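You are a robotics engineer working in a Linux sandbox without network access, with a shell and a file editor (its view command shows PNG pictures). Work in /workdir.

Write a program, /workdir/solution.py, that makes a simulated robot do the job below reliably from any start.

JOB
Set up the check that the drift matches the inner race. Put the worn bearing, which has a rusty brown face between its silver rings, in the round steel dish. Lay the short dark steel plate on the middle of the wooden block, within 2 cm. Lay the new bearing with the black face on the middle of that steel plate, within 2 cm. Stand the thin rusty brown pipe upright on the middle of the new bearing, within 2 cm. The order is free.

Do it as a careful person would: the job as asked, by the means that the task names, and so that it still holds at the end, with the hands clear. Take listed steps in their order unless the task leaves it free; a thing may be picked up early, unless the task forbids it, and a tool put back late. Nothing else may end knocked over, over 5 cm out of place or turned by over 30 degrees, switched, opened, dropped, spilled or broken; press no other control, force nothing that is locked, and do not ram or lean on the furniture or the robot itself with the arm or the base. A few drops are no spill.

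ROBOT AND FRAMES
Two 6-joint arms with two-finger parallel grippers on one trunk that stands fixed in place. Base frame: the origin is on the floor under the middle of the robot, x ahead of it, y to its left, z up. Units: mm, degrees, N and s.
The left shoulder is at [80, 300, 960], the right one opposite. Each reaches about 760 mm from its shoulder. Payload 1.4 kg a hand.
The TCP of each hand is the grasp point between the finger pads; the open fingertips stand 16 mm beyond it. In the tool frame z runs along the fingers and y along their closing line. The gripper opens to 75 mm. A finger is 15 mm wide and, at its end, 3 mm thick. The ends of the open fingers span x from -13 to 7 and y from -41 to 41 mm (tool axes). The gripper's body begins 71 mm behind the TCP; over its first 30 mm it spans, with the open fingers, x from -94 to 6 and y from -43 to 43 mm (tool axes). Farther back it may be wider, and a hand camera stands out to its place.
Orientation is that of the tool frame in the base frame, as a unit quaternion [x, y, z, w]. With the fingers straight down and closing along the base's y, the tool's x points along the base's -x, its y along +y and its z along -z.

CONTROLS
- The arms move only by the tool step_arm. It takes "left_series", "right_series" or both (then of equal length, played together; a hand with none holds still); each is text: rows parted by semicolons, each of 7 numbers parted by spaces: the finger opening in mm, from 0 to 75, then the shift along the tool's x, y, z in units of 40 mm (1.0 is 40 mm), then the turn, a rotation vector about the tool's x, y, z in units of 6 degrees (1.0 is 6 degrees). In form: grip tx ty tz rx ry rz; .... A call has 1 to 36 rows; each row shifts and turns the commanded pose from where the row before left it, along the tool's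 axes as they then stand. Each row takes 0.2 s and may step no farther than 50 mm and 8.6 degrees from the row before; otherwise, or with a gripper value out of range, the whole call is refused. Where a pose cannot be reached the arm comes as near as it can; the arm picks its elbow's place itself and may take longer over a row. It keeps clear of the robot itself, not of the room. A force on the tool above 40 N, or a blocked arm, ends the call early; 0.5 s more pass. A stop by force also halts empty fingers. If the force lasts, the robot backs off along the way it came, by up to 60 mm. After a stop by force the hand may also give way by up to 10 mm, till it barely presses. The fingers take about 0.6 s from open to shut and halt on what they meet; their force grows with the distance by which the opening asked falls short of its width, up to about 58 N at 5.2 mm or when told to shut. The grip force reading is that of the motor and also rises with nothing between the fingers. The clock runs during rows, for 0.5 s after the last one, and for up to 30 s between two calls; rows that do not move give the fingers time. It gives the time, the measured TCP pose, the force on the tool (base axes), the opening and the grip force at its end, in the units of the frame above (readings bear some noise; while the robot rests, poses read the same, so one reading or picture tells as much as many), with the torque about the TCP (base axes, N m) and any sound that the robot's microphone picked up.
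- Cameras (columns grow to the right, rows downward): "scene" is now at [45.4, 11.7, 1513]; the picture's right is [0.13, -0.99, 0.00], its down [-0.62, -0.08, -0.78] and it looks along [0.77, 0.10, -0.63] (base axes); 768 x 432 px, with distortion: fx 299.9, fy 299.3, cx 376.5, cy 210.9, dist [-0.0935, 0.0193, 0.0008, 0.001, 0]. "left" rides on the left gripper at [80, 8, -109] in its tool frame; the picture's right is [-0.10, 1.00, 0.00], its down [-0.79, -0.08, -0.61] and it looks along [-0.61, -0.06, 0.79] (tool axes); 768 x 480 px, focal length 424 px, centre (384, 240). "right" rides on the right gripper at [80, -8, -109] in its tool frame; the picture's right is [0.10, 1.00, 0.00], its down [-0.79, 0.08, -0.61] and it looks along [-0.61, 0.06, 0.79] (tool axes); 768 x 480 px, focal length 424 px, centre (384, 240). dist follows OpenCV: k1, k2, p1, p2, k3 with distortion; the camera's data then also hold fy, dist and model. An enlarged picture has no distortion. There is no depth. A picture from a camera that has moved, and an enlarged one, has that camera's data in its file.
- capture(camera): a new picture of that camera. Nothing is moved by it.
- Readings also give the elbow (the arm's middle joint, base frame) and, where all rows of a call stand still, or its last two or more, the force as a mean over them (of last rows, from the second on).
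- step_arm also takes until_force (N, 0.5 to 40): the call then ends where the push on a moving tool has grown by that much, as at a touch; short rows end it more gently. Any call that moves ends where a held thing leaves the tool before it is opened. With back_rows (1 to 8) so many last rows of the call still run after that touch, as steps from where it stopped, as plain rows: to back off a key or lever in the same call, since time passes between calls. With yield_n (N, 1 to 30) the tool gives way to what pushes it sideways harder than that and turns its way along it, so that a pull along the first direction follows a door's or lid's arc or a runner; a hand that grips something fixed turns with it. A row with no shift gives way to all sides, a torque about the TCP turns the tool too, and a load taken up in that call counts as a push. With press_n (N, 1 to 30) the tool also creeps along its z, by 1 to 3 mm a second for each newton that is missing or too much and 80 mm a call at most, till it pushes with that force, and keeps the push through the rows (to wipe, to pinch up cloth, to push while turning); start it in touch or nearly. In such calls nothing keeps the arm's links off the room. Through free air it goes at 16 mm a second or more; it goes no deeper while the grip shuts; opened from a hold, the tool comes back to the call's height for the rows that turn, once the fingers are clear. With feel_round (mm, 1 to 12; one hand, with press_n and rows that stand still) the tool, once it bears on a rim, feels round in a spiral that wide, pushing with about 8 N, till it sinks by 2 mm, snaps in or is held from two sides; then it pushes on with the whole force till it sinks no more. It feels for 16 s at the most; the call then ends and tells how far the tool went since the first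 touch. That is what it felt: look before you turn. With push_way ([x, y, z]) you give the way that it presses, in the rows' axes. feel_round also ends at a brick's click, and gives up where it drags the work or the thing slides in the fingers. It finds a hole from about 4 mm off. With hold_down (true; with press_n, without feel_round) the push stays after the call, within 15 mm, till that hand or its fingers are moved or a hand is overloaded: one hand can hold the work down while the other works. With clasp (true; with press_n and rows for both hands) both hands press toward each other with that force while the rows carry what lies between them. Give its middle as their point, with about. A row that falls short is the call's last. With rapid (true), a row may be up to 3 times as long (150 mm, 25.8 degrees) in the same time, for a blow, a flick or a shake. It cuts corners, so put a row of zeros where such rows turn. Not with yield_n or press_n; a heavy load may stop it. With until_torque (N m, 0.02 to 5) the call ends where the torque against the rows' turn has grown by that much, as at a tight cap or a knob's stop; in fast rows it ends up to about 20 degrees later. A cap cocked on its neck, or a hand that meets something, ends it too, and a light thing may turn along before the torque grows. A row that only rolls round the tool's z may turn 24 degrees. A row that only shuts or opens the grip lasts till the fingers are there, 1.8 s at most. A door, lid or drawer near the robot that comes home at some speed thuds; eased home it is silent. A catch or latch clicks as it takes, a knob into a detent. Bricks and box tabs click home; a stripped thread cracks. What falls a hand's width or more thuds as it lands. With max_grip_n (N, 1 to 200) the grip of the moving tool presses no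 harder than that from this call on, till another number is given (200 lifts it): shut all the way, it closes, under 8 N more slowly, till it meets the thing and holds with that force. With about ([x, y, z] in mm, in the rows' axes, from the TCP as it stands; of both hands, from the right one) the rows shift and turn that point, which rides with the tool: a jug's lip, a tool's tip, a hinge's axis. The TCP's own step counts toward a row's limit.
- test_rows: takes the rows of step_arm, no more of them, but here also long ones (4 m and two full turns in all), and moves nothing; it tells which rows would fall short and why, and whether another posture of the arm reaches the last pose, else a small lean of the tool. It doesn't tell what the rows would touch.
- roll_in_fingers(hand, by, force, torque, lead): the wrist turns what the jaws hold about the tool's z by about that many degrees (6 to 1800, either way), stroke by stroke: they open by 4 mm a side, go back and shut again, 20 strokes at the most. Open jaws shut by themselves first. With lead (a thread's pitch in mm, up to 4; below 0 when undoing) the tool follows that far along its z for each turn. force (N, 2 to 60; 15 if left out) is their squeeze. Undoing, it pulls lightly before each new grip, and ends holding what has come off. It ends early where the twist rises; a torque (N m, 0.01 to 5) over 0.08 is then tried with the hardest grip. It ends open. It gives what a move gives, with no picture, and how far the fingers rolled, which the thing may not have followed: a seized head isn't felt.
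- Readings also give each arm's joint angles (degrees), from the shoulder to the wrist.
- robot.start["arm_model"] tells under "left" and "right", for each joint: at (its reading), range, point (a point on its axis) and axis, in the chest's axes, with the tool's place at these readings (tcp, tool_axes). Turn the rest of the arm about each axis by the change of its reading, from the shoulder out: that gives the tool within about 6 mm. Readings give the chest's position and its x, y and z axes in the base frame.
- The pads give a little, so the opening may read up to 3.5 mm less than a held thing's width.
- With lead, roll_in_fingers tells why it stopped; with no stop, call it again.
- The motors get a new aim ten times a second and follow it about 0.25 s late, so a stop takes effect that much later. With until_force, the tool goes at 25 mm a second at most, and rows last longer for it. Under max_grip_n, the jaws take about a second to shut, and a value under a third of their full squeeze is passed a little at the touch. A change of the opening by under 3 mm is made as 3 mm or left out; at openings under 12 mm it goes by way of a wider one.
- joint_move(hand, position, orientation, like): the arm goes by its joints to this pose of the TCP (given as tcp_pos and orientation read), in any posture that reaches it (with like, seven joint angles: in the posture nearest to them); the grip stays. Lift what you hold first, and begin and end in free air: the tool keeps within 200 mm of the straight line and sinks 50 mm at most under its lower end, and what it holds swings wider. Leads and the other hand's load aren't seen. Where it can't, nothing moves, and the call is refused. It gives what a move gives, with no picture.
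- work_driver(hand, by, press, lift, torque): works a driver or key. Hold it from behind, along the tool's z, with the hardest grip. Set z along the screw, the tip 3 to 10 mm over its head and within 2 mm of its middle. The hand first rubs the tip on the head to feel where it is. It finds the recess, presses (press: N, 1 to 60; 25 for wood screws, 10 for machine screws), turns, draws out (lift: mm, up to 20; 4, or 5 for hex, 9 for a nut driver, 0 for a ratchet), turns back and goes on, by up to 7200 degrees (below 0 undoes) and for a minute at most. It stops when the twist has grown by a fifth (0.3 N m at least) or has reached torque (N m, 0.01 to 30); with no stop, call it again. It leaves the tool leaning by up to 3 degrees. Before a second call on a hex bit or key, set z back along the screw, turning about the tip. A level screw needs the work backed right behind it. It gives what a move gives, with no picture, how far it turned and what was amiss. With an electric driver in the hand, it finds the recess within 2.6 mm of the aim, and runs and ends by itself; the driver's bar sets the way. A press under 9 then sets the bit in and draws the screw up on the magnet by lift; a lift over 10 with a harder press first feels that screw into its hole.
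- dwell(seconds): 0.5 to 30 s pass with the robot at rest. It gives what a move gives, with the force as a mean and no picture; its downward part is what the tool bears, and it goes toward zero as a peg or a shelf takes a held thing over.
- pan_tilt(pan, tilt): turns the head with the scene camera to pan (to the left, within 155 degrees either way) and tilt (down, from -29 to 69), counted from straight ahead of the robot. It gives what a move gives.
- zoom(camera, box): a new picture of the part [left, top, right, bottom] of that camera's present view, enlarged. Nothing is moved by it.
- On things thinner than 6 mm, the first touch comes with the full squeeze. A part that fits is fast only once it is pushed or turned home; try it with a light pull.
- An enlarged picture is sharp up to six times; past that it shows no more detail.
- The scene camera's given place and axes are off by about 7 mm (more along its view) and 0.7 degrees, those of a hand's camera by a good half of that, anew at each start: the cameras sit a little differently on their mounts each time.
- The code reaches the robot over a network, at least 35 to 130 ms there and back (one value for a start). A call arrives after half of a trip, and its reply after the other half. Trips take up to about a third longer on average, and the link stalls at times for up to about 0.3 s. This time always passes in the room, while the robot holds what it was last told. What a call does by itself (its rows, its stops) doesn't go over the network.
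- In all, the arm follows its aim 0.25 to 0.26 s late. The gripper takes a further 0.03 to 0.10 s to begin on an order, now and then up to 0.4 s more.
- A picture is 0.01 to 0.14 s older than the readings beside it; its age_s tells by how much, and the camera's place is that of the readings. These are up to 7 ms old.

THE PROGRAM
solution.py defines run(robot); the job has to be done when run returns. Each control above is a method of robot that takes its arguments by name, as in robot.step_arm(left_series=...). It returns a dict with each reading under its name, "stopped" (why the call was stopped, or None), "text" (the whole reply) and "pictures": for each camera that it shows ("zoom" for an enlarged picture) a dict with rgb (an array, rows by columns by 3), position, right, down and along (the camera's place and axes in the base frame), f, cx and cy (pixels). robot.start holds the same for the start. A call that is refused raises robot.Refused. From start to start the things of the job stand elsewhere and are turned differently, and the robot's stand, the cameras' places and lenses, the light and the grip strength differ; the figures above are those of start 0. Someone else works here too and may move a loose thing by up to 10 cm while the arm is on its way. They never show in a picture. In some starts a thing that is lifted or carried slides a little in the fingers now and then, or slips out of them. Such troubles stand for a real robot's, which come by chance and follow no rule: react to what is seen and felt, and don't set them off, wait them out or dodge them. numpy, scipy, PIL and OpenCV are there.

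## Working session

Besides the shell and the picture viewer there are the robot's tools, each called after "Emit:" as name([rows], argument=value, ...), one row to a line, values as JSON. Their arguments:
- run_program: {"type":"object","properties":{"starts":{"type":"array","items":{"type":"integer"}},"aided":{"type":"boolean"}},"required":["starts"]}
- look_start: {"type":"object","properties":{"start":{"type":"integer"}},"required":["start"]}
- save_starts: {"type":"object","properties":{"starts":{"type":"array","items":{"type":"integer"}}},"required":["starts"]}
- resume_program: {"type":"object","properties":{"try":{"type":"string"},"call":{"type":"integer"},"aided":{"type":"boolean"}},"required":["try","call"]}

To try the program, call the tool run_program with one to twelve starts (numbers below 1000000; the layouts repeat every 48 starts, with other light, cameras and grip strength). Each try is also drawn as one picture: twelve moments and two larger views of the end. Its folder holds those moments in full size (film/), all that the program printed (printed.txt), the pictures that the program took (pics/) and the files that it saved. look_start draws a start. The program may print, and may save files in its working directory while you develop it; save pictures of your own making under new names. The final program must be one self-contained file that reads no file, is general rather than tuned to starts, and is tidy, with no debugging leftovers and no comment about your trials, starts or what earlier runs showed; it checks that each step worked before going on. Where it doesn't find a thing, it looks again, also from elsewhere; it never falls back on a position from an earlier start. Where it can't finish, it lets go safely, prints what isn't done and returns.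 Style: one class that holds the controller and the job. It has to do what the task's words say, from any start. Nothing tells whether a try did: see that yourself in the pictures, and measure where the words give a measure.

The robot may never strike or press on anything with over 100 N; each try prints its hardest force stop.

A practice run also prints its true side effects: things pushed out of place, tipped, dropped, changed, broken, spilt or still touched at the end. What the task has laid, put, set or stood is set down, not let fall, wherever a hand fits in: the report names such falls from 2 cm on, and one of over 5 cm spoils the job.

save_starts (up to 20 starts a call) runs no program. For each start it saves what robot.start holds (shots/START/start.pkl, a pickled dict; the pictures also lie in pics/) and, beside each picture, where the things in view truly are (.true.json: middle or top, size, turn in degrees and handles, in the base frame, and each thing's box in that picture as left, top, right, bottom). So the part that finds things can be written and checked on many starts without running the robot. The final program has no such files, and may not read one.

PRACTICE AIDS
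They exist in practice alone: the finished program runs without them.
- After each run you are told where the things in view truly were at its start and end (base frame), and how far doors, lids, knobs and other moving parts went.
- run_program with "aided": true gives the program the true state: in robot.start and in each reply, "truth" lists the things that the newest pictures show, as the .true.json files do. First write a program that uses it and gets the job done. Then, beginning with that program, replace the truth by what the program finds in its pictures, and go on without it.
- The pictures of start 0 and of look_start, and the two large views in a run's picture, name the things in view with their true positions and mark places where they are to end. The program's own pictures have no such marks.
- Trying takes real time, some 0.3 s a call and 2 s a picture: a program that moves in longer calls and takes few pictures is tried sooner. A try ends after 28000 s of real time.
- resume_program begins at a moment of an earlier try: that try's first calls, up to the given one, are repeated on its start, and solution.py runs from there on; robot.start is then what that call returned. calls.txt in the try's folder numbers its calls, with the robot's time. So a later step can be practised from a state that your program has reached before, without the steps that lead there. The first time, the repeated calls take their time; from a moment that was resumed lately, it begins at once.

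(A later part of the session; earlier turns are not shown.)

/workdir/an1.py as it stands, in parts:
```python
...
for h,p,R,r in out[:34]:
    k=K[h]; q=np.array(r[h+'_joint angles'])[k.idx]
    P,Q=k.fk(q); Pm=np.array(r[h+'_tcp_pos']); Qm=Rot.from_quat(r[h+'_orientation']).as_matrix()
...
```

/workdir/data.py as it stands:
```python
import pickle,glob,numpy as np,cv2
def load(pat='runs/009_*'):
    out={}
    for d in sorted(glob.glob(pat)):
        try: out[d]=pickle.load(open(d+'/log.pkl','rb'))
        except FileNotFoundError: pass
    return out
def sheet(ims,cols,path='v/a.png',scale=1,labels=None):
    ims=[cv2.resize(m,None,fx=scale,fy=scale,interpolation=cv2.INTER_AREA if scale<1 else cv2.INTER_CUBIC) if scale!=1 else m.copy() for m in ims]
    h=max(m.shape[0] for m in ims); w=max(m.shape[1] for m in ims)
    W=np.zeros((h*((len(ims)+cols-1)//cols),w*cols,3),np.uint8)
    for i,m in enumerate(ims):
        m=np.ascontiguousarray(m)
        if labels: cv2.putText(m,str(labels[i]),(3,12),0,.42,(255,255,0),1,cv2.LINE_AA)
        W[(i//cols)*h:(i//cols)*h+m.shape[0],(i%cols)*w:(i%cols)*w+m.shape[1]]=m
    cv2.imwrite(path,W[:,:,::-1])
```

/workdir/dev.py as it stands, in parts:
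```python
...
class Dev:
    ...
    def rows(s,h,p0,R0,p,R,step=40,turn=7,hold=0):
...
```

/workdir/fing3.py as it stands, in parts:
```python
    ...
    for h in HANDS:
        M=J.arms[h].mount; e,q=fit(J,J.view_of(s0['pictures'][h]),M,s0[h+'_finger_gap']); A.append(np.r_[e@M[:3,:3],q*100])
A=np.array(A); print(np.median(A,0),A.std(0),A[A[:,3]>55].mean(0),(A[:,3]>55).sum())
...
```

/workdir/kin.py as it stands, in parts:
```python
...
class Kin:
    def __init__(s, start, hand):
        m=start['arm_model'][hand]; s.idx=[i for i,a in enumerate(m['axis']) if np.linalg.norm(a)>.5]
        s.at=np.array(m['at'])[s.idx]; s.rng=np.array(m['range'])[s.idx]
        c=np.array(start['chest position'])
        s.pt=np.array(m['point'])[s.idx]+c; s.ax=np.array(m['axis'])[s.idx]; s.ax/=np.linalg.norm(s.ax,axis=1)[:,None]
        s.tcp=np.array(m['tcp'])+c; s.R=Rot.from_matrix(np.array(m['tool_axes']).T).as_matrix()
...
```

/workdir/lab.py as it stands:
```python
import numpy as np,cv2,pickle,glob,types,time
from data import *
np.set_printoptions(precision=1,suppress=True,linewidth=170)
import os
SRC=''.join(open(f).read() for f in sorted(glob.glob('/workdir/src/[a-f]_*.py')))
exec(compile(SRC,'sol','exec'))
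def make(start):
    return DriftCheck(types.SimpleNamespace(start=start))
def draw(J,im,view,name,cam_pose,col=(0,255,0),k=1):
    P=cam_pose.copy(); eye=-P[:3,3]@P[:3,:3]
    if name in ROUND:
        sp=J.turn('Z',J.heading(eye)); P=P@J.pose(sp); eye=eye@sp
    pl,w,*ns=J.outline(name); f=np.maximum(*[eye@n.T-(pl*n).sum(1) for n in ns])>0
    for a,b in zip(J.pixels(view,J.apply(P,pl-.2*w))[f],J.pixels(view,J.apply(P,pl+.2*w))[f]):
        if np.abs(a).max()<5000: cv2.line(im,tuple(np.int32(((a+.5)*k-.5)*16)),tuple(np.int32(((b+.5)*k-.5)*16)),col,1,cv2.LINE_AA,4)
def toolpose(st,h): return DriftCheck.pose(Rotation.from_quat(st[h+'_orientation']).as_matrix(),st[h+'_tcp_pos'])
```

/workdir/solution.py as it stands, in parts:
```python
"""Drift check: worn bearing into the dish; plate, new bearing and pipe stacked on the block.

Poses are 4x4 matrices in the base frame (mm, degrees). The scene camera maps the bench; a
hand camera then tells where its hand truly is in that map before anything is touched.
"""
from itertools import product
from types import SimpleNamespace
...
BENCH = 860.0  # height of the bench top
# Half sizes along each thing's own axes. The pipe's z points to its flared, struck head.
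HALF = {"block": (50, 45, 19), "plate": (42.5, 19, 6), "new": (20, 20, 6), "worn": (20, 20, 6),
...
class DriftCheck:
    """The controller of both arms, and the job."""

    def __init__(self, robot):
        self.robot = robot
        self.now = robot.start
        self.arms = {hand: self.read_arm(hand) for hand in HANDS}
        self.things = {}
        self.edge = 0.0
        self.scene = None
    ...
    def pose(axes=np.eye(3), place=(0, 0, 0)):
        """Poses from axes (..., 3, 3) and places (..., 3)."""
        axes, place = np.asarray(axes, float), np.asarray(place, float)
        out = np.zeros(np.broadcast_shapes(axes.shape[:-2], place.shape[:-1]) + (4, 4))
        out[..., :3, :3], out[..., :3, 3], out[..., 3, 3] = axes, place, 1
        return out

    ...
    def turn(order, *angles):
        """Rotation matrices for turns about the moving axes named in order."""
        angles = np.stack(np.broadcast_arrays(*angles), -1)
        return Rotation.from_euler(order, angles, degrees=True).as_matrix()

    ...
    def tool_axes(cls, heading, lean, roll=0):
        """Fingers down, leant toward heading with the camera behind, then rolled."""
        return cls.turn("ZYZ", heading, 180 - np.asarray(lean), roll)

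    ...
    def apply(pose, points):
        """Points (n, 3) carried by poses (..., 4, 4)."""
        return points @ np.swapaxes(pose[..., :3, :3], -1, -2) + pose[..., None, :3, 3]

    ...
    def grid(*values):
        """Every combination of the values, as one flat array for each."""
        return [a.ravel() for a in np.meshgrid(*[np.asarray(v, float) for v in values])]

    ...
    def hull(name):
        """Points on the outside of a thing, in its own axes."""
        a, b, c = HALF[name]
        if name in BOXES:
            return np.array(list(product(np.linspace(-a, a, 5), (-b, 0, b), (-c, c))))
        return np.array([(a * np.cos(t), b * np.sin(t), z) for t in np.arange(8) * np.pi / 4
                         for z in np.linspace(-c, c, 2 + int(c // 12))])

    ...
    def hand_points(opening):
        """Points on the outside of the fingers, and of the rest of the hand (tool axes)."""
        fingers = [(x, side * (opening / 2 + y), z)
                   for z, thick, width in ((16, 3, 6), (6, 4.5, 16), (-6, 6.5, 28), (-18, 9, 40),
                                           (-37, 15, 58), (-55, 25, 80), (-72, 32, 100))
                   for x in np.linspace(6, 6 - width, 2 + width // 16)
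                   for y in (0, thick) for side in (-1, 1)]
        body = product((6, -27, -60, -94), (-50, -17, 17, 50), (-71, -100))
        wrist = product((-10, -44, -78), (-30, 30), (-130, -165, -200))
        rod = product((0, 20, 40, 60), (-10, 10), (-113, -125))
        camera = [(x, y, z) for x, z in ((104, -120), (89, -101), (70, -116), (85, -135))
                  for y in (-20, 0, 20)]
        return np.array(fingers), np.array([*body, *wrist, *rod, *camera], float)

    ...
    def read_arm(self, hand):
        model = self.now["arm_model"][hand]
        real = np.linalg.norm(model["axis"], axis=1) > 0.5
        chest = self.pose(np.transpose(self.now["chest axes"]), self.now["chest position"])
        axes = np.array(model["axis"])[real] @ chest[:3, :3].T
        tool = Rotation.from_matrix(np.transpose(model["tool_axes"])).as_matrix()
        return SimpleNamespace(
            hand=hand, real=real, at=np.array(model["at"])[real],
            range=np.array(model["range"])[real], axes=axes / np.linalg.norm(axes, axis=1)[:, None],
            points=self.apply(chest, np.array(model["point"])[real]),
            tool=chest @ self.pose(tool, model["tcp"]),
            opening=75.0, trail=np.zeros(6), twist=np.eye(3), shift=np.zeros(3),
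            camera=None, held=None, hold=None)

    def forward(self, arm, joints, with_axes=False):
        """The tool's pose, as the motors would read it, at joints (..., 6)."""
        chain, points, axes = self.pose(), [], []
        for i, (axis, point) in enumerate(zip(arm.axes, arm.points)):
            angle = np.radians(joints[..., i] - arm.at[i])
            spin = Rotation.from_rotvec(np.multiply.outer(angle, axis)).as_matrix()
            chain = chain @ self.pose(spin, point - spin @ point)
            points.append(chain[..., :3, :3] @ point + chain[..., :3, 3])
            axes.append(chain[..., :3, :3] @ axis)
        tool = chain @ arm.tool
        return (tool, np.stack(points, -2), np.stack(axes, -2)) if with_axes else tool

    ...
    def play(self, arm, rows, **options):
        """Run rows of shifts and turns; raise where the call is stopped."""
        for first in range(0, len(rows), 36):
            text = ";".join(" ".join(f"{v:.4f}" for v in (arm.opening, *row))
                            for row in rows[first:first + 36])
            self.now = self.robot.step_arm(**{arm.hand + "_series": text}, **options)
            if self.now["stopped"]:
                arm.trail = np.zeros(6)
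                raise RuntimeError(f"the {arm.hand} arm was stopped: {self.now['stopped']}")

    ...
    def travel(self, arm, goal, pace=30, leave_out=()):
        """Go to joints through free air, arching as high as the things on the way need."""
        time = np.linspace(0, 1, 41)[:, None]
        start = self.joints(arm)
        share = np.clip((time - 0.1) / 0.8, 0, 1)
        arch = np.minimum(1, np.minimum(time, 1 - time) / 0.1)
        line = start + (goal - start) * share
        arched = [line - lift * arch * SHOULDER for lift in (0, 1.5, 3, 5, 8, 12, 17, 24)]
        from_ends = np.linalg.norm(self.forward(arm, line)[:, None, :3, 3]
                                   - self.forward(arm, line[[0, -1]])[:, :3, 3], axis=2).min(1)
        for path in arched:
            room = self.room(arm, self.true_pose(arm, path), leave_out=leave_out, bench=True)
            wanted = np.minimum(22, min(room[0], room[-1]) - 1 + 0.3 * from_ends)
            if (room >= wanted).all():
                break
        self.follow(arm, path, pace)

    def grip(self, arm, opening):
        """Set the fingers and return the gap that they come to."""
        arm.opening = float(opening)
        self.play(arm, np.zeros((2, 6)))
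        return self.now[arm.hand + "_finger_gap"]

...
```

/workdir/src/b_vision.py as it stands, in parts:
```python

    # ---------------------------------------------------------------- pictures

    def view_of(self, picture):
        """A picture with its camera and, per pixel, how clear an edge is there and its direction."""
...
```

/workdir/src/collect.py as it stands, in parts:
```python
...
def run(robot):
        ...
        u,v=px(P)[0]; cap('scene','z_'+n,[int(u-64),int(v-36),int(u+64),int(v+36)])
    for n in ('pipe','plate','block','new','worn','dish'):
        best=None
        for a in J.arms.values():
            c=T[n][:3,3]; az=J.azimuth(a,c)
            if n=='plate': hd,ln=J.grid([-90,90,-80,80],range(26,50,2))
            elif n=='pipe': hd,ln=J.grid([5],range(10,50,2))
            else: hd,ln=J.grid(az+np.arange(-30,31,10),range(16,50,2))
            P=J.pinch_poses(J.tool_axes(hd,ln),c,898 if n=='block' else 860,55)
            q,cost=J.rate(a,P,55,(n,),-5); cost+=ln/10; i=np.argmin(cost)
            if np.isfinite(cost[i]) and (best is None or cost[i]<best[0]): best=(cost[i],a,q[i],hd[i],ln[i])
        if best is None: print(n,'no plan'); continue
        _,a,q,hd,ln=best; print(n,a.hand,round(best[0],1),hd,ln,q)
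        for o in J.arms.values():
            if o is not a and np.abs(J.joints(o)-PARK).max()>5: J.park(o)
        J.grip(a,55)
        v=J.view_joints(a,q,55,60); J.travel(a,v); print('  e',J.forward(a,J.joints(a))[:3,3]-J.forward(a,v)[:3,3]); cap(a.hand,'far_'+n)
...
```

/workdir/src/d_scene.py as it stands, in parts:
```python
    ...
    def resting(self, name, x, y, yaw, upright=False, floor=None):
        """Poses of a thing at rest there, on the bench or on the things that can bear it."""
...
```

```bash
cd /workdir && cat > src/a_head.py <<'E'
"""Drift check: worn bearing into the dish; plate, new bearing and pipe stacked on the block.

Poses are 4x4 matrices in the base frame (mm, degrees). The scene camera maps the bench by
fitting each thing's outline to its pictures; a hand camera then tells where its hand truly is
in that map before anything is touched. After each move the bench is mapped anew.
"""
from functools import cache
from itertools import product
from types import SimpleNamespace

import cv2
import numpy as np
from scipy.spatial.transform import Rotation

HANDS = ("left", "right")
BENCH, BENCH_THICK = 860.0, 40.0  # the bench top's height and thickness
NEAR_SIDE, FAR_SIDE, TILE = 330, 790, 280  # the scene camera's tiles: x range and half width
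HEAD_TILT = 48

NAMES = ("block", "dish", "plate", "new", "worn", "pipe")  # what can bear a thing comes before it
BOXES, BEARINGS = ("block", "plate"), ("new", "worn")
ROUND = ("dish", "pipe", *BEARINGS)
GOAL = {"plate": "block", "new": "plate", "worn": "dish", "pipe": "new"}
# Half sizes along each thing's own axes. The pipe's z points to its flared, struck head.
HALF = {"block": (50, 45, 19), "plate": (42.5, 19, 6), "new": (20, 20, 6), "worn": (20, 20, 6),
        "dish": (74, 74, 21), "pipe": (12, 12, 67.5)}
# The least and the most of each face's redness and brightness beside the bench (logarithms).
COLOURS = {"block": ((-1, 1), (0.2, 2)), "plate": ((0.03, 0.2), (-0.8, 0.2)),
           "pipe": ((0.08, 0.4), (-0.9, 0)), "new": ((-1, -0.04), (-2, 2)),
           "worn": ((0.08, 1), (-2, 2))}

PARK = np.array([-35.0, -5, 105, 45, 90, 0])  # joints; swung out of the scene camera's view
SHOULDER = np.array([0.0, 1, 0, 0, 0, 0])  # a turn of the shoulder alone lowers the hand
STRAIGHT_ELBOW = 20.0  # near this reading the arm is stretched
PINCH = np.array([0.0, 0, 11])  # where the fingertips hold a thing (tool axes)
PLAY = 6  # how far each open finger stands from the thing that it is to take
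# A finger's outer and inner outline, as its hand's camera sees them (tool axes, from its pad).
FINGER_EDGES = (((6, 0, 16), (6, 1.5, 16), (6, 3.2, 8), (6, 5.6, -8), (6, 8, -16), (6, 12.2, -26),
                 (6, 18.1, -40), (6, 22.9, -52)),
                ((0, 0, 17), (-8, 0, 15.2), (-16, 0, 8), (-30, 0, -19)))


class DriftCheck:
    """The controller of both arms, and the job."""

    def __init__(self, robot):
        self.robot = robot
        self.now = robot.start
        self.arms = [self.read_arm(hand) for hand in HANDS]
        self.things = {}
        self.edge = None
        self.bench_colour = None
        self.scene = None
        self.random = np.random.default_rng(0)

    # ---------------------------------------------------------------- geometry

    @staticmethod
    def pose(axes=np.eye(3), place=(0, 0, 0)):
        """Poses from axes (..., 3, 3) and places (..., 3)."""
        axes, place = np.asarray(axes, float), np.asarray(place, float)
        out = np.zeros(np.broadcast_shapes(axes.shape[:-2], place.shape[:-1]) + (4, 4))
        out[..., :3, :3], out[..., :3, 3], out[..., 3, 3] = axes, place, 1
        return out

    @staticmethod
    def turn(order, *angles):
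        """Rotation matrices for turns about the moving axes named in order."""
        angles = np.stack(np.broadcast_arrays(*angles), -1)
        return Rotation.from_euler(order, angles, degrees=True).as_matrix()

    @classmethod
    def tool_axes(cls, heading, lean, roll=0):
        """Fingers down, leant toward heading with the camera behind, then rolled."""
        return cls.turn("ZYZ", heading, 180 - np.asarray(lean), roll)

    @classmethod
    def nudged(cls, pose, steps, pivot):
        """A pose after small steps (..., 6): a shift, and a rotation vector about pivot."""
        spin = Rotation.from_rotvec(steps[..., 3:], degrees=True).as_matrix()
        return cls.pose(spin, pivot - spin @ pivot + steps[..., :3]) @ pose

    @staticmethod
    def apply(pose, points):
        """Points (n, 3) carried by poses (..., 4, 4)."""
        return points @ np.swapaxes(pose[..., :3, :3], -1, -2) + pose[..., None, :3, 3]

    @staticmethod
    def grid(*values):
        """Every combination of the values, as one flat array for each."""
        return [a.ravel() for a in np.meshgrid(*[np.asarray(v, float) for v in values])]

    @staticmethod
    def heading(vector):
        return np.degrees(np.arctan2(vector[..., 1], vector[..., 0]))

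    def place(self, name):
        return self.things[name][:3, 3]

    def distance(self, name, points):
        """How far points lie outside a mapped thing (below 0 inside); of the dish, its wall."""
        local = (points - self.place(name)) @ self.things[name][:3, :3]
        radius = np.hypot(local[..., 0], local[..., 1])
        if name in BOXES:
            over = np.abs(local) - HALF[name]
        elif name == "dish":
            over = np.stack([np.abs(radius - 70) - 6, np.abs(local[..., 2]) - HALF[name][2]], -1)
        else:
            over = np.stack([radius, np.abs(local[..., 2])], -1) - HALF[name][1:]
        return np.linalg.norm(np.maximum(over, 0), axis=-1) + np.minimum(over.max(-1), 0)

    @staticmethod
    def hull(name):
        """Points on the outside of a thing, in its own axes."""
        a, b, c = HALF[name]
        if name in BOXES:
            return np.array(list(product(np.linspace(-a, a, 5), (-b, 0, b), (-c, c))))
        return np.array([(a * np.cos(t), b * np.sin(t), z) for t in np.arange(8) * np.pi / 4
                         for z in np.linspace(-c, c, 2 + int(c // 12))])

    @staticmethod
    def hand_points(opening):
        """Points on the outside of the fingers, and of the rest of the hand (tool axes)."""
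        fingers = [(x, side * (opening / 2 + y), z)
                   for z, thick, width in ((16, 3, 15), (6, 4, 23), (-6, 6, 30), (-17, 9, 40),
                                           (-28, 13.5, 50), (-40, 19, 62), (-55, 25, 80),
                                           (-72, 32, 100))
                   for x in np.linspace(6, 6 - width, 2 + width // 20)
                   for y in (0, thick) for side in (-1, 1)]
        body = product((6, -27, -60, -94), (-50, -17, 17, 50), (-71, -100))
        wrist = product((-10, -44, -78), (-30, 30), (-130, -165, -200))
        rod = product((0, 20, 40, 60), (-10, 10), (-113, -125))
        camera = [(x, y, z) for x, z in ((104, -120), (89, -101), (70, -116), (85, -135))
                  for y in (-20, 0, 20)]
        return np.array(fingers), np.array([*body, *wrist, *rod, *camera], float)

    # ---------------------------------------------------------------- kinematics

    def read_arm(self, hand):
        model = self.now["arm_model"][hand]
        real = np.linalg.norm(model["axis"], axis=1) > 0.5
        chest = self.pose(np.transpose(self.now["chest axes"]), self.now["chest position"])
        axes = np.array(model["axis"])[real] @ chest[:3, :3].T
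        tool = Rotation.from_matrix(np.transpose(model["tool_axes"])).as_matrix()
        read = self.pose(Rotation.from_quat(self.now[hand + "_orientation"]).as_matrix(),
                         self.now[hand + "_tcp_pos"])
        return SimpleNamespace(
            hand=hand, real=real, at=np.array(model["at"])[real],
            range=np.array(model["range"])[real], axes=axes / np.linalg.norm(axes, axis=1)[:, None],
            points=self.apply(chest, np.array(model["point"])[real]),
            tool=chest @ self.pose(tool, model["tcp"]),
            mount=np.linalg.inv(read) @ self.view_of(self.now["pictures"][hand]).pose,
            mount_errors=[], twist=np.eye(3), shift=np.zeros(3), opening=75.0, held=None, hold=None)

    def joints(self, arm):
        return np.array(self.now[arm.hand + "_joint angles"])[arm.real]

    def forward(self, arm, joints, with_axes=False):
        """The tool's pose, as the motors would read it, at joints (..., 6)."""
        chain, points, axes = self.pose(), [], []
        for i, (axis, point) in enumerate(zip(arm.axes, arm.points)):
            angle = np.radians(joints[..., i] - arm.at[i])[..., None, None]
            cross = np.cross(np.eye(3), axis)
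            spin = np.eye(3) + np.sin(angle) * cross + (1 - np.cos(angle)) * (cross @ cross)
            chain = chain @ self.pose(spin, point - spin @ point)
            points.append(chain[..., :3, :3] @ point + chain[..., :3, 3])
            axes.append(chain[..., :3, :3] @ axis)
        tool = chain @ arm.tool
        return (tool, np.stack(points, -2), np.stack(axes, -2)) if with_axes else tool

    def true_pose(self, arm, joints=None):
        """The tool's pose in the map, with the error that a camera last measured."""
        tool = self.forward(arm, self.joints(arm) if joints is None else joints)
        return self.pose(tool[..., :3, :3] @ arm.twist, tool[..., :3, 3] + arm.shift)

    def seen_at(self, arm, tool):
        """Take note that the tool truly stands at this pose of the map."""
        read = self.forward(arm, self.joints(arm))
        arm.twist, arm.shift = read[:3, :3].T @ tool[:3, :3], tool[:3, 3] - read[:3, 3]

    def step_toward(self, arm, joints, poses, damping):
        """Steps of joints (n, 6) toward poses of the map, and the miss (mm; 3.5 to a degree)."""
        tool, points, lines = self.forward(arm, joints, with_axes=True)
        swing = Rotation.from_matrix(poses[:, :3, :3] @ (tool[:, :3, :3] @ arm.twist).swapaxes(1, 2))
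        miss = np.hstack([poses[:, :3, 3] - arm.shift - tool[:, :3, 3], 200 * swing.as_rotvec()])
        slope = np.concatenate([np.cross(lines, tool[:, None, :3, 3] - points), 200 * lines], 2)
        normal = slope @ slope.swapaxes(1, 2) + damping ** 2 * np.eye(6)
        return np.degrees(np.linalg.solve(normal, slope @ miss[..., None])[..., 0]), miss

    def inverse(self, arm, poses):
        """Joints for poses (n, 4, 4) of the map, and the degrees to spare (below 0: no reach)."""
        wrists = self.apply(poses, np.array([[-44, 0, -170]]))[:, 0] - arm.shift - arm.points[0]
        joints = np.tile([0.0, 35, 75, 30, 90, 0], (len(poses), 1))
        joints[:, 0] = self.heading(wrists) * arm.axes[0, 2]
        spare = np.full(len(poses), -1.0)
        open_ = np.flatnonzero(np.linalg.norm(wrists, axis=1) < 640)
        for _ in range(20):
            if not len(open_):
                break
            step, miss = self.step_toward(arm, joints[open_], poses[open_], 10)
            joints[open_] += step / np.maximum(1, np.abs(step).max(1, keepdims=True) / 25)
            there = np.linalg.norm(miss, axis=1) < 0.5
            spare[open_[there]], open_ = np.inf, open_[~there]
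        limits = np.minimum(joints - arm.range[:, 0], arm.range[:, 1] - joints).min(1)
        return joints, np.min([spare, limits, joints[:, 2] - STRAIGHT_ELBOW], 0)

    # ---------------------------------------------------------------- moving

    def play(self, arm, rows, **options):
        """Run rows of shifts and turns; raise where the call is stopped."""
        for first in range(0, len(rows), 36):
            text = ";".join(" ".join(f"{v:.4f}" for v in (arm.opening, *row))
                            for row in rows[first:first + 36])
            self.now = self.robot.step_arm(**{arm.hand + "_series": text}, **options)
            if self.now["stopped"]:
                raise RuntimeError(f"the {arm.hand} arm was stopped: {self.now['stopped']}")

    def follow(self, arm, path, pace, **options):
        """Go along a path of joints, easing in and out, at about pace (mm a row)."""
        tools = self.forward(arm, path)
        steps = np.linalg.inv(tools[:-1]) @ tools[1:]
        effort = np.maximum(np.linalg.norm(steps[:, :3, 3], axis=1) / pace,
                            np.degrees(Rotation.from_matrix(steps[:, :3, :3]).magnitude()) / 5)
        effort = np.r_[0, np.cumsum(effort + 1e-9)]
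        time = np.linspace(0, 1, 2 + int(1.3 * effort[-1]))
        share = 0.6 * time + 0.2 * (1 - np.cos(np.pi * time))
        path = np.transpose([np.interp(share * effort[-1], effort, joint) for joint in path.T])
        tools = self.forward(arm, path)
        steps = np.linalg.inv(tools[:-1]) @ tools[1:]
        turns = Rotation.from_matrix(steps[:, :3, :3]).as_rotvec(degrees=True)
        self.play(arm, np.hstack([steps[:, :3, 3] / 40, turns / 6]), **options)

    def move(self, arm, goal, pace=10, **options):
        self.follow(arm, np.linspace(self.joints(arm), goal, 12), pace, **options)

    def raised(self, arm, joints, height):
        """Joints with the hand that much higher, by the shoulder alone."""
        reach = np.linalg.norm((self.forward(arm, joints)[:3, 3] - arm.points[1])[:2])
        return joints - np.degrees(height / reach) * SHOULDER

    def lift(self, arm, height, pace=8):
        self.move(arm, self.raised(arm, self.joints(arm), height), pace)

    def settle(self, arm, pose, within, tries=5):
        """Correct the soft arm until the tool stands at a pose of the map, within (x, y, z)."""
        for _ in range(tries):
            step, miss = self.step_toward(arm, self.joints(arm)[None], pose[None], 60)
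            if (np.abs(miss[0]) < (*within, 3.5, 3.5, 3.5)).all():
                break
            self.move(arm, self.joints(arm) + step[0], 6)

    def travel(self, arm, goal, pace=25, leave_out=()):
        """Go to joints through free air, arching as high as the things on the way need."""
        time = np.linspace(0, 1, 41)[:, None]
        start = self.joints(arm)
        share = np.clip((time - 0.1) / 0.8, 0, 1)
        arch = np.minimum(1, np.minimum(time, 1 - time) / 0.1)
        line = start + (goal - start) * share
        arched = [line - lift * arch * SHOULDER for lift in (0, 1.5, 3, 5, 8, 12, 17, 24)]
        from_ends = np.linalg.norm(self.forward(arm, line)[:, None, :3, 3]
                                   - self.forward(arm, line[[0, -1]])[:, :3, 3], axis=2).min(1)
        for path in arched:
            room = self.room(arm, self.true_pose(arm, path), arm.opening, leave_out, bench=True)
            wanted = np.minimum(25, min(room[0], room[-1]) - 1 + 0.3 * from_ends)
            if (room >= wanted).all():
                break
        self.follow(arm, path, pace)

    def grip(self, arm, opening):
        """Set the fingers and return the gap that they come to."""
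        arm.opening = float(opening)
        self.play(arm, np.zeros((2, 6)))
        return self.now[arm.hand + "_finger_gap"]

    def park(self, arm):
        if np.abs(self.joints(arm) - PARK).max() > 8:
            self.travel(arm, PARK)
E
cat > src/e_plan.py <<'E'

    # ---------------------------------------------------------------- planning

    def room(self, arm, poses, opening, leave_out=(), bench=False):
        """The least distance from the hand, and what it holds, to the mapped things.

        The fingers and their load may touch the things in leave_out, and the bench unless it is
        asked for; the rest of the hand may touch nothing."""
        fingers, rest = self.hand_points(opening)
        if arm.held:
            fingers = np.vstack([fingers, self.apply(arm.hold, self.hull(arm.held))])
        fingers, rest = self.apply(poses, fingers), self.apply(poses, rest)
        gaps = [rest[..., 2] - BENCH] + ([fingers[..., 2] - BENCH] if bench else [])
        for name in self.things.keys() - {arm.held}:
            gaps.append(self.distance(name, rest))
            if name not in leave_out:
                gaps.append(self.distance(name, fingers))
        return np.concatenate(gaps, -1).min(-1)

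    def rate(self, arm, poses, opening, leave_out, margin):
        """Joints for tool poses that are come down to from above, and a cost (inf: no way)."""
        joints, spare = self.inverse(arm, poses)
        cost = np.full(len(poses), np.inf)
        ok = spare > 2 * margin
        if ok.any():
            room = np.min([self.room(arm, self.true_pose(arm, joints[ok] - lift * SHOULDER),
                                     opening, leave_out) for lift in (0, 2)], 0)
            cost[ok] = np.where(room < margin - 3, np.inf,
                                np.maximum(0, 18 - room) ** 2 / 15
                                + np.maximum(0, 22 - spare[ok]) ** 2 / 40
                                + np.abs(joints[ok, 4] - 90) / 30 + np.abs(joints[ok, 5]) / 60)
        return joints, cost

    @staticmethod
    def opening_for(name):
        return 2 * (HALF[name][1] + (10 if name == "pipe" else PLAY))

    def holds(self, name):
        """The ways to hold a thing, as its poses in the tool's axes, and a cost for each."""
        if name == "pipe":
            heading, lean, along = self.grid((0, 180), range(-30, 41, 10), [0])
        elif name == "plate":
            heading, lean, along = self.grid((0, 180), range(12, 52, 3), (-14, 0, 14))
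        else:
            heading, lean, along = self.grid([0], range(15, 52, 3), [0])
        thing = self.resting(name, 0.0, 0.0, 0.0, floor=0)
        axes = self.tool_axes(heading, lean)
        tools = self.pose(axes, np.outer(along, (1, 0, 0)) - axes @ PINCH)
        tips = self.apply(tools, np.array([(6, 0, 16), (-9, 0, 15)]))
        tools[:, 2, 3] += (4 if name == "pipe" else 1.5) - tips[..., 2].min(1)
        return np.linalg.inv(tools) @ thing, np.abs(along) / 4 + np.abs(lean) / 25

    def alike(self, name, pose, free_yaw=False):
        """Poses that do as well as this one, or nearly, for the fingers; and a cost for each."""
        if name == "pipe" and pose[2, 2] < 0.5:
            spin = np.array([-12.0, -6, 0, 6, 12])
            return pose @ self.pose(self.turn("Z", spin)), spin ** 2 / 50
        if name == "plate" and not free_yaw:
            yaw, aside = self.grid((-8, 0, 8), (-3, 0, 3))
            return (pose @ self.pose(self.turn("Z", yaw), np.outer(aside, (0, 1, 0))),
                    np.abs(yaw) / 2 + np.abs(aside))
        yaw = np.arange(0, 360, 10)
        return pose @ self.pose(self.turn("Z", yaw)), np.zeros(len(yaw))

    def goals(self, name):
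        """The poses at which a thing may be set down for the job, and a cost for each."""
        x, y, _ = self.place(GOAL[name])
        shifts = [(0, 0), (-20, 0), (-14, 14), (-14, -14)] if name == "worn" else [(0, 0)]
        poses = [self.alike(name, self.resting(name, x + dx, y + dy, 0.0, upright=True), True)[0]
                 for dx, dy in shifts]
        poses = np.concatenate(poses)
        return poses, np.linalg.norm(poses[:, :2, 3] - (x, y), axis=1) / 6

    def reach(self, arm, name, choices, holds, leave_out, margin=2.5):
        """Tool poses, joints and costs for each choice of a thing's pose and each hold."""
        poses, extra = choices
        tools = (poses[:, None] @ np.linalg.inv(holds)).reshape(-1, 4, 4)
        joints, cost = self.rate(arm, tools, self.opening_for(name), leave_out, margin)
        if name == "pipe" and poses[0, 2, 2] > 0.5:
            # The hand has to slope down to the pipe, and leave it in the scene camera's sight.
            sight = self.heading(poses[0, :3, 3] - self.scene["position"])
            aside = np.abs(self.heading(tools[:, :3, 2]) - sight)
            cost += np.maximum(0, 55 - aside) / 2 + 20 * np.abs(tools[:, 2, 2] + 0.35)
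        return tools, joints, cost.reshape(len(poses), -1) + extra[:, None]

    def free_spots(self, name):
        """Resting poses on the bench, well clear of its edge and of the other things."""
        yaws = {"pipe": range(0, 360, 20), "plate": range(0, 180, 20)}.get(name, [0])
        x, y, yaw = self.grid(self.edge + np.array([50, 85, 120, 155]), range(-400, 401, 50), yaws)
        spots = self.resting(name, x, y, yaw, floor=BENCH)
        points = self.apply(spots, self.hull(name))
        free = points[..., 0].min(1) > self.edge + 25
        free &= np.linalg.norm(spots[:, :2, 3] - self.place("dish")[:2], axis=1) > 75
        for other in self.things.keys() - {name}:
            free &= self.distance(other, points).min(1) > 25
        spots = spots[free]
        nearest = np.argsort(np.linalg.norm(spots[:, :3, 3] - self.place(name), axis=1))
        return spots[nearest[:150]]

    def plan(self, name):
        """The cost, arm, hold and set-down poses of a thing's next move, and what they lie on.

        Where no one hold serves both ends, the move is to a free spot, for a new hold."""
        holds, effort = self.holds(name)
        goals = self.goals(name)
        take, give = (np.array([self.reach(arm, name, choices, holds, touch)[2].min(0)
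                                for arm in self.arms])
                      for choices, touch in ((self.alike(name, self.things[name]), self.under(name)),
                                             (goals, (name, GOAL[name]) if name != "worn" else (name,))))
        take, give = take + effort, give
        hand, hold = np.unravel_index(np.argmin(take + give), take.shape)
        best = ((take + give).min(), self.arms[hand], holds[hold], goals, GOAL[name])
        if best[0] > 30 and np.isfinite(take).any() and np.isfinite(give).any():
            spots = [self.alike(name, spot) for spot in self.free_spots(name)]
            choices = [np.concatenate(part) for part in zip(*spots)]
            between = np.array([self.reach(arm, name, choices, holds, (name,))[2]
                                for arm in self.arms]).reshape(2, len(spots), -1, len(holds)).min(2)
            way = [np.linalg.norm(spot[0][0, :3, 3] - self.place(name)) / 40 for spot in spots]
            onward = (between + (give + effort)[:, None]).min((0, 2)) + way + 10
            total = take[:, None] + between + onward[:, None]
            hand, spot, hold = np.unravel_index(np.argmin(total), total.shape)
            if total.min() < best[0]:
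                best = (total.min(), self.arms[hand], holds[hold], spots[spot], None)
        return best

    def under(self, name):
        """A thing, and the things that it lies on."""
        foot = self.place(name) - (0, 0, np.abs(self.things[name][2, :3]) @ HALF[name] + 2)
        return (name, *(other for other in self.things if self.distance(other, foot) < 0))

    def view_joints(self, arm, joints, back, up):
        """Joints that draw the hand back from a pose and raise it, for its camera to look."""
        tool = self.true_pose(arm, joints)
        behind = tool[:3, 0] * 0.6 - tool[:3, 2] * 0.8
        behind[2] = 0
        tool[:3, 3] += back * behind / np.linalg.norm(behind)
        for height in (up, up / 2, 0):
            higher, spare = self.inverse(arm, self.pose(place=(0, 0, height)) @ tool[None])
            if spare[0] > 3:
                joints = higher[0]
                break
        return self.raised(arm, joints, up - height)
E
cat >> lab.py <<'E'
import json
TN={'worn bearing':'worn','new bearing':'new','short press plate':'plate','hardwood block':'block','steel drift pipe':'pipe','steel parts dish':'dish'}
def layout(s):
    out={}
    for f in sorted(glob.glob(f'/workdir/shots/{s}/pics/*.true.json')):
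        t=json.load(open(f)); t=t if isinstance(t,list) else t.get('things',t)
        for a in t:
            if a['name'] in TN and 'centre' in a: out[TN[a['name']]]=DriftCheck.pose(DriftCheck.turn('ZX',a['yaw'],a['tilt']),a['centre'])
    return out
E
cat > feas.py <<'E'
from lab import *
import sys
def desc(J,n,p):
    c,a,H,G,on=p
    if not np.isfinite(c): return '%s:NONE'%n
    t,q,co=J.reach(a,n,J.alike(n,J.things[n]),H[None],J.under(n)); i=np.argmin(co)
    ln=np.degrees(np.arccos(-t[i,2,2])); r=J.room(a,t[i][None],J.opening_for(n),J.under(n))[0]
    return '%s:%s%.0f L%.0f r%.0f e%.0f%s'%(n[:2],a.hand[0],c,ln,r,q[i,2],'' if on else ' VIA(%.0f,%.0f,%.0f)'%(G[0][0,0,3]-J.edge,G[0][0,1,3],J.heading(G[0][0,:3,2 if n=='pipe' else 0])))
for s in (map(int,sys.argv[1:]) if sys.argv[1:] else range(48)):
    s0=pickle.load(open('shots/%d/start.pkl'%s,'rb')); J=make(s0); T=layout(s); J.scene=s0['pictures']['scene']
    if len(T)<6: print(s,'missing',set(NAMES)-set(T)); continue
    P=T['pipe']; T['pipe']=J.resting('pipe',P[0,3],P[1,3],J.heading(P[:3,2]),floor=BENCH); J.things=T; J.edge=P[0,3]-47
    out=[]; t0=time.time()
    for n in ('plate','new','worn','pipe'):
        for k in range(3):
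            p=J.plan(n); out.append(desc(J,n,p))
            if not np.isfinite(p[0]): J.things[n]=J.goals(n)[0][0]; break
            t,q,co=J.reach(p[1],n,p[3],p[2][None],(n,p[4]) if n!='worn' else (n,)); G=p[3][0][np.argmin(co)]
            J.things[n]=G if p[4] else J.resting(n,G[0,3],G[1,3],J.heading(G[:3,2 if n=='pipe' else 0]),floor=BENCH)
            if p[4]: break
    print(s,' | '.join(out),'%.0fs'%(time.time()-t0),flush=True)
E
export OMP_NUM_THREADS=1 OPENBLAS_NUM_THREADS=1; (python3 feas.py $(seq 0 23) > f1.txt 2>&1 &  python3 feas.py $(seq 24 47) > f2.txt 2>&1; wait); cat f1.txt f2.txt
```

```text
0 pl:r3 L36 r25 e45 | ne:r4 L42 r16 e44 | wo:l16 L45 r26 e40 | pi:r18 L10 r58 e58 VIA(50,-250,-100) | pi:r5 L20 r49 e72 2s
1 pl:r3 L36 r19 e44 | ne:r6 L39 r13 e40 | wo:l14 L42 r16 e33 | pi:r18 L10 r58 e58 VIA(50,-250,-100) | pi:r5 L20 r49 e72 2s
2 pl:r7 L30 r19 e68 | ne:r3 L36 r21 e54 | wo:l3 L30 r48 e42 | pi:r11 L20 r64 e78 1s
3 pl:r4 L36 r23 e74 | ne:r3 L39 r29 e49 | wo:l8 L36 r31 e33 | pi:r18 L10 r53 e58 VIA(50,-250,-100) | pi:r5 L20 r49 e72 2s
4 pl:l21 L42 r8 e68 | ne:r3 L36 r24 e53 | wo:l7 L33 r13 e36 | pi:r11 L20 r64 e78 1s
5 pl:r5 L39 r40 e60 | ne:r4 L45 r20 e40 | wo:l12 L42 r33 e41 | pi:r18 L10 r68 e60 VIA(50,-250,-100) | pi:r4 L20 r49 e72 2s
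6 pl:l4 L48 r18 e49 | ne:l3 L48 r18 e90 | wo:l13 L42 r33 e36 | pi:r25 L20 r64 e49 VIA(50,-250,-100) | pi:r9 L12 r58 e56 1s
7 pl:r4 L33 r18 e63 | ne:r6 L48 r15 e57 | wo:r23 L48 r10 e35 VIA(50,0,0) | wo:l2 L27 r36 e54 | pi:r10 L20 r52 e80 3s
8 pl:r4 L36 r23 e58 | ne:r3 L39 r28 e55 | wo:l6 L36 r29 e41 | pi:r18 L10 r68 e60 VIA(50,-350,100) | pi:r5 L20 r49 e72 2s
9 pl:r4 L33 r31 e72 | ne:r3 L36 r17 e67 | wo:l12 L42 r33 e39 | pi:r18 L10 r31 e58 VIA(50,-250,-100) | pi:r5 L20 r49 e72 2s
10 pl:r4 L33 r31 e68 | ne:r4 L36 r18 e49 | wo:l18 L48 r18 e38 | pi:r15 L30 r42 e95 1s
11 pl:l12 L39 r10 e49 | ne:l3 L42 r33 e98 | wo:l2 L30 r36 e43 | pi:r18 L10 r68 e51 VIA(50,-200,-100) | pi:r5 L20 r49 e74 2s
12 pl:r15 L39 r11 e64 | ne:l3 L48 r18 e99 | wo:l9 L39 r37 e44 | pi:r18 L10 r68 e58 VIA(50,-250,-100) | pi:r4 L20 r49 e72 2s
13 pl:r4 L33 r22 e68 | ne:r3 L33 r37 e58 | wo:l16 L45 r16 e41 | pi:r11 L20 r57 e80 1s
14 pl:r4 L36 r24 e71 | ne:r3 L36 r30 e46 | wo:l15 L45 r26 e43 | pi:r18 L10 r49 e58 VIA(50,-250,-100) | pi:r5 L20 r49 e72 2s
15 pl:r10 L39 r12 e56 | ne:r5 L45 r19 e44 | worn:NONE | pi:r20 L20 r64 e58 VIA(50,-250,-100) | pi:r5 L21 r49 e59 1s
16 pl:l15 L42 r11 e79 | ne:l3 L45 r26 e94 | wo:l4 L33 r46 e43 | pi:r18 L10 r68 e57 VIA(50,-250,-100) | pi:r5 L20 r49 e72 2s
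17 pl:r6 L42 r15 e59 | ne:l3 L45 r26 e97 | wo:l7 L36 r19 e37 | pi:r18 L10 r68 e58 VIA(50,-250,-100) | pi:r5 L20 r49 e72 2s
18 pl:r22 L18 r2 e83 | ne:r2 L21 r18 e60 | wo:l1 L24 r45 e41 | pi:r7 L20 r64 e109 1s
19 pl:r4 L36 r26 e67 | ne:r3 L39 r40 e53 | wo:l13 L42 r33 e37 | pi:r18 L10 r59 e58 VIA(50,-250,-100) | pi:r5 L20 r49 e72 2s
20 pl:r3 L36 r34 e43 | ne:r4 L42 r16 e48 | wo:l15 L45 r26 e42 | pi:r18 L10 r68 e60 VIA(50,-350,100) | pi:r5 L20 r49 e72 2s
21 pl:l16 L51 r11 e47 | ne:r13 L51 r11 e47 | wo:l23 L48 r18 e28 | pi:r20 L20 r64 e55 VIA(50,-200,-100) | pi:r6 L20 r49 e48 1s
22 pl:r9 L42 r16 e53 | ne:r3 L48 r18 e56 | wo:l25 L51 r11 e38 | pi:r19 L20 r64 e55 VIA(50,-200,-100) | pi:r5 L20 r49 e48 1s
23 pl:r4 L36 r17 e47 | ne:r3 L39 r27 e41 | wo:l16 L45 r26 e42 | pi:r18 L10 r65 e58 VIA(50,-250,-100) | pi:r5 L20 r49 e72 2s
24 pl:l5 L48 r16 e67 | ne:l3 L45 r26 e98 | wo:l6 L36 r22 e45 | pi:r18 L10 r68 e58 VIA(50,-250,-100) | pi:r5 L20 r49 e72 2s
25 pl:r4 L36 r24 e65 | ne:r3 L36 r16 e52 | wo:l19 L48 r18 e36 | pi:r19 L10 r25 e51 VIA(50,-200,-80) | pi:r5 L21 r49 e64 2s
26 pl:r26 L51 r6 e77 | ne:r3 L36 r19 e61 | wo:l12 L42 r33 e40 | pi:r18 L10 r38 e57 VIA(50,-250,-100) | pi:r5 L20 r49 e72 2s
27 pl:r9 L42 r14 e49 | ne:r3 L45 r26 e42 | wo:l28 L51 r11 e30 | pi:r20 L20 r46 e55 VIA(50,-250,-100) | pi:r5 L21 r49 e59 1s
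28 pl:r4 L30 r22 e68 | ne:r3 L33 r20 e61 | wo:l24 L51 r11 e39 | pi:r22 L30 r45 e96 1s
29 pl:r9 L48 r18 e51 | ne:r6 L48 r18 e43 | wo:l18 L48 r18 e41 | pi:r19 L20 r64 e58 VIA(50,-250,-100) | pi:r5 L21 r49 e59 1s
30 pl:r4 L27 r14 e76 | ne:r3 L33 r34 e48 | wo:l2 L27 r32 e42 | pi:r11 L30 r57 e121 1s
31 pl:r4 L33 r27 e71 | ne:r3 L36 r20 e56 | wo:l19 L48 r18 e37 | pi:r13 L30 r44 e95 1s
32 pl:r3 L33 r33 e64 | ne:r3 L36 r18 e58 | wo:l16 L45 r23 e40 | pi:r13 L30 r46 e95 1s
33 pl:r4 L45 r20 e59 | ne:l3 L45 r26 e98 | wo:l4 L33 r31 e39 | pi:r18 L10 r68 e58 VIA(50,-250,-100) | pi:r5 L20 r49 e72 2s
34 pl:l4 L45 r26 e67 | ne:l3 L45 r26 e90 | wo:l9 L39 r34 e37 | pi:r18 L10 r68 e58 VIA(50,-250,-100) | pi:r5 L20 r49 e72 2s
35 pl:r21 L45 r8 e73 | ne:r3 L39 r27 e52 | wo:l9 L39 r31 e38 | pi:r18 L10 r27 e51 VIA(50,-200,-100) | pi:r5 L20 r49 e74 2s
36 pl:r4 L36 r30 e72 | ne:r3 L39 r20 e47 | wo:l13 L42 r32 e36 | pi:r18 L10 r52 e58 VIA(50,-250,-100) | pi:r5 L20 r49 e72 2s
37 pl:r4 L39 r19 e67 | ne:r3 L39 r34 e54 | wo:l6 L36 r44 e46 | pi:r18 L10 r31 e51 VIA(50,-200,-100) | pi:r5 L20 r49 e74 2s
38 pl:r4 L36 r33 e62 | ne:r3 L36 r33 e43 | wo:l19 L48 r18 e37 | pi:r18 L10 r68 e60 VIA(50,-350,100) | pi:r5 L20 r49 e72 2s
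39 pl:r6 L42 r13 e54 | ne:r3 L45 r18 e70 | worn:NONE | pi:r20 L20 r47 e58 VIA(50,-300,-100) | pi:r6 L21 r49 e53 1s
40 pl:r4 L36 r26 e72 | ne:r3 L36 r25 e60 | wo:l9 L39 r21 e36 | pi:r18 L10 r53 e58 VIA(50,-250,-100) | pi:r5 L20 r49 e72 2s
41 pl:r8 L42 r19 e50 | ne:r3 L42 r30 e68 | wo:r41 L51 r3 e35 VIA(50,0,0) | wo:l4 L33 r54 e43 | pi:r20 L20 r39 e58 VIA(50,-300,100) | pi:r5 L21 r24 e53 3s
42 pl:r4 L39 r20 e66 | ne:r3 L42 r27 e46 | wo:l6 L36 r18 e45 | pi:r18 L10 r48 e51 VIA(50,-200,-100) | pi:r5 L20 r49 e74 2s
43 pl:l4 L36 r31 e46 | ne:l3 L39 r23 e95 | wo:l5 L33 r19 e41 | pi:r19 L10 r68 e51 VIA(50,-200,-100) | pi:r6 L20 r49 e74 2s
44 pl:r7 L36 r11 e60 | ne:r3 L39 r33 e60 | wo:l9 L39 r40 e42 | pi:r18 L10 r68 e60 VIA(50,-350,100) | pi:r5 L20 r49 e72 2s
45 pl:r8 L45 r10 e43 | ne:l3 L48 r18 e96 | wo:l6 L36 r42 e39 | pi:r18 L10 r68 e60 VIA(50,-250,-100) | pi:r5 L20 r49 e72 2s
46 pl:r5 L45 r26 e56 | ne:r3 L45 r26 e58 | worn:NONE | pi:r20 L20 r39 e55 VIA(50,-250,-100) | pi:r6 L21 r49 e59 1s
47 pl:r6 L30 r13 e60 | ne:r3 L33 r21 e63 | wo:r13 L42 r20 e48 | pi:r18 L10 r30 e60 VIA(50,-300,-100) | pi:r5 L20 r49 e67 2s
```

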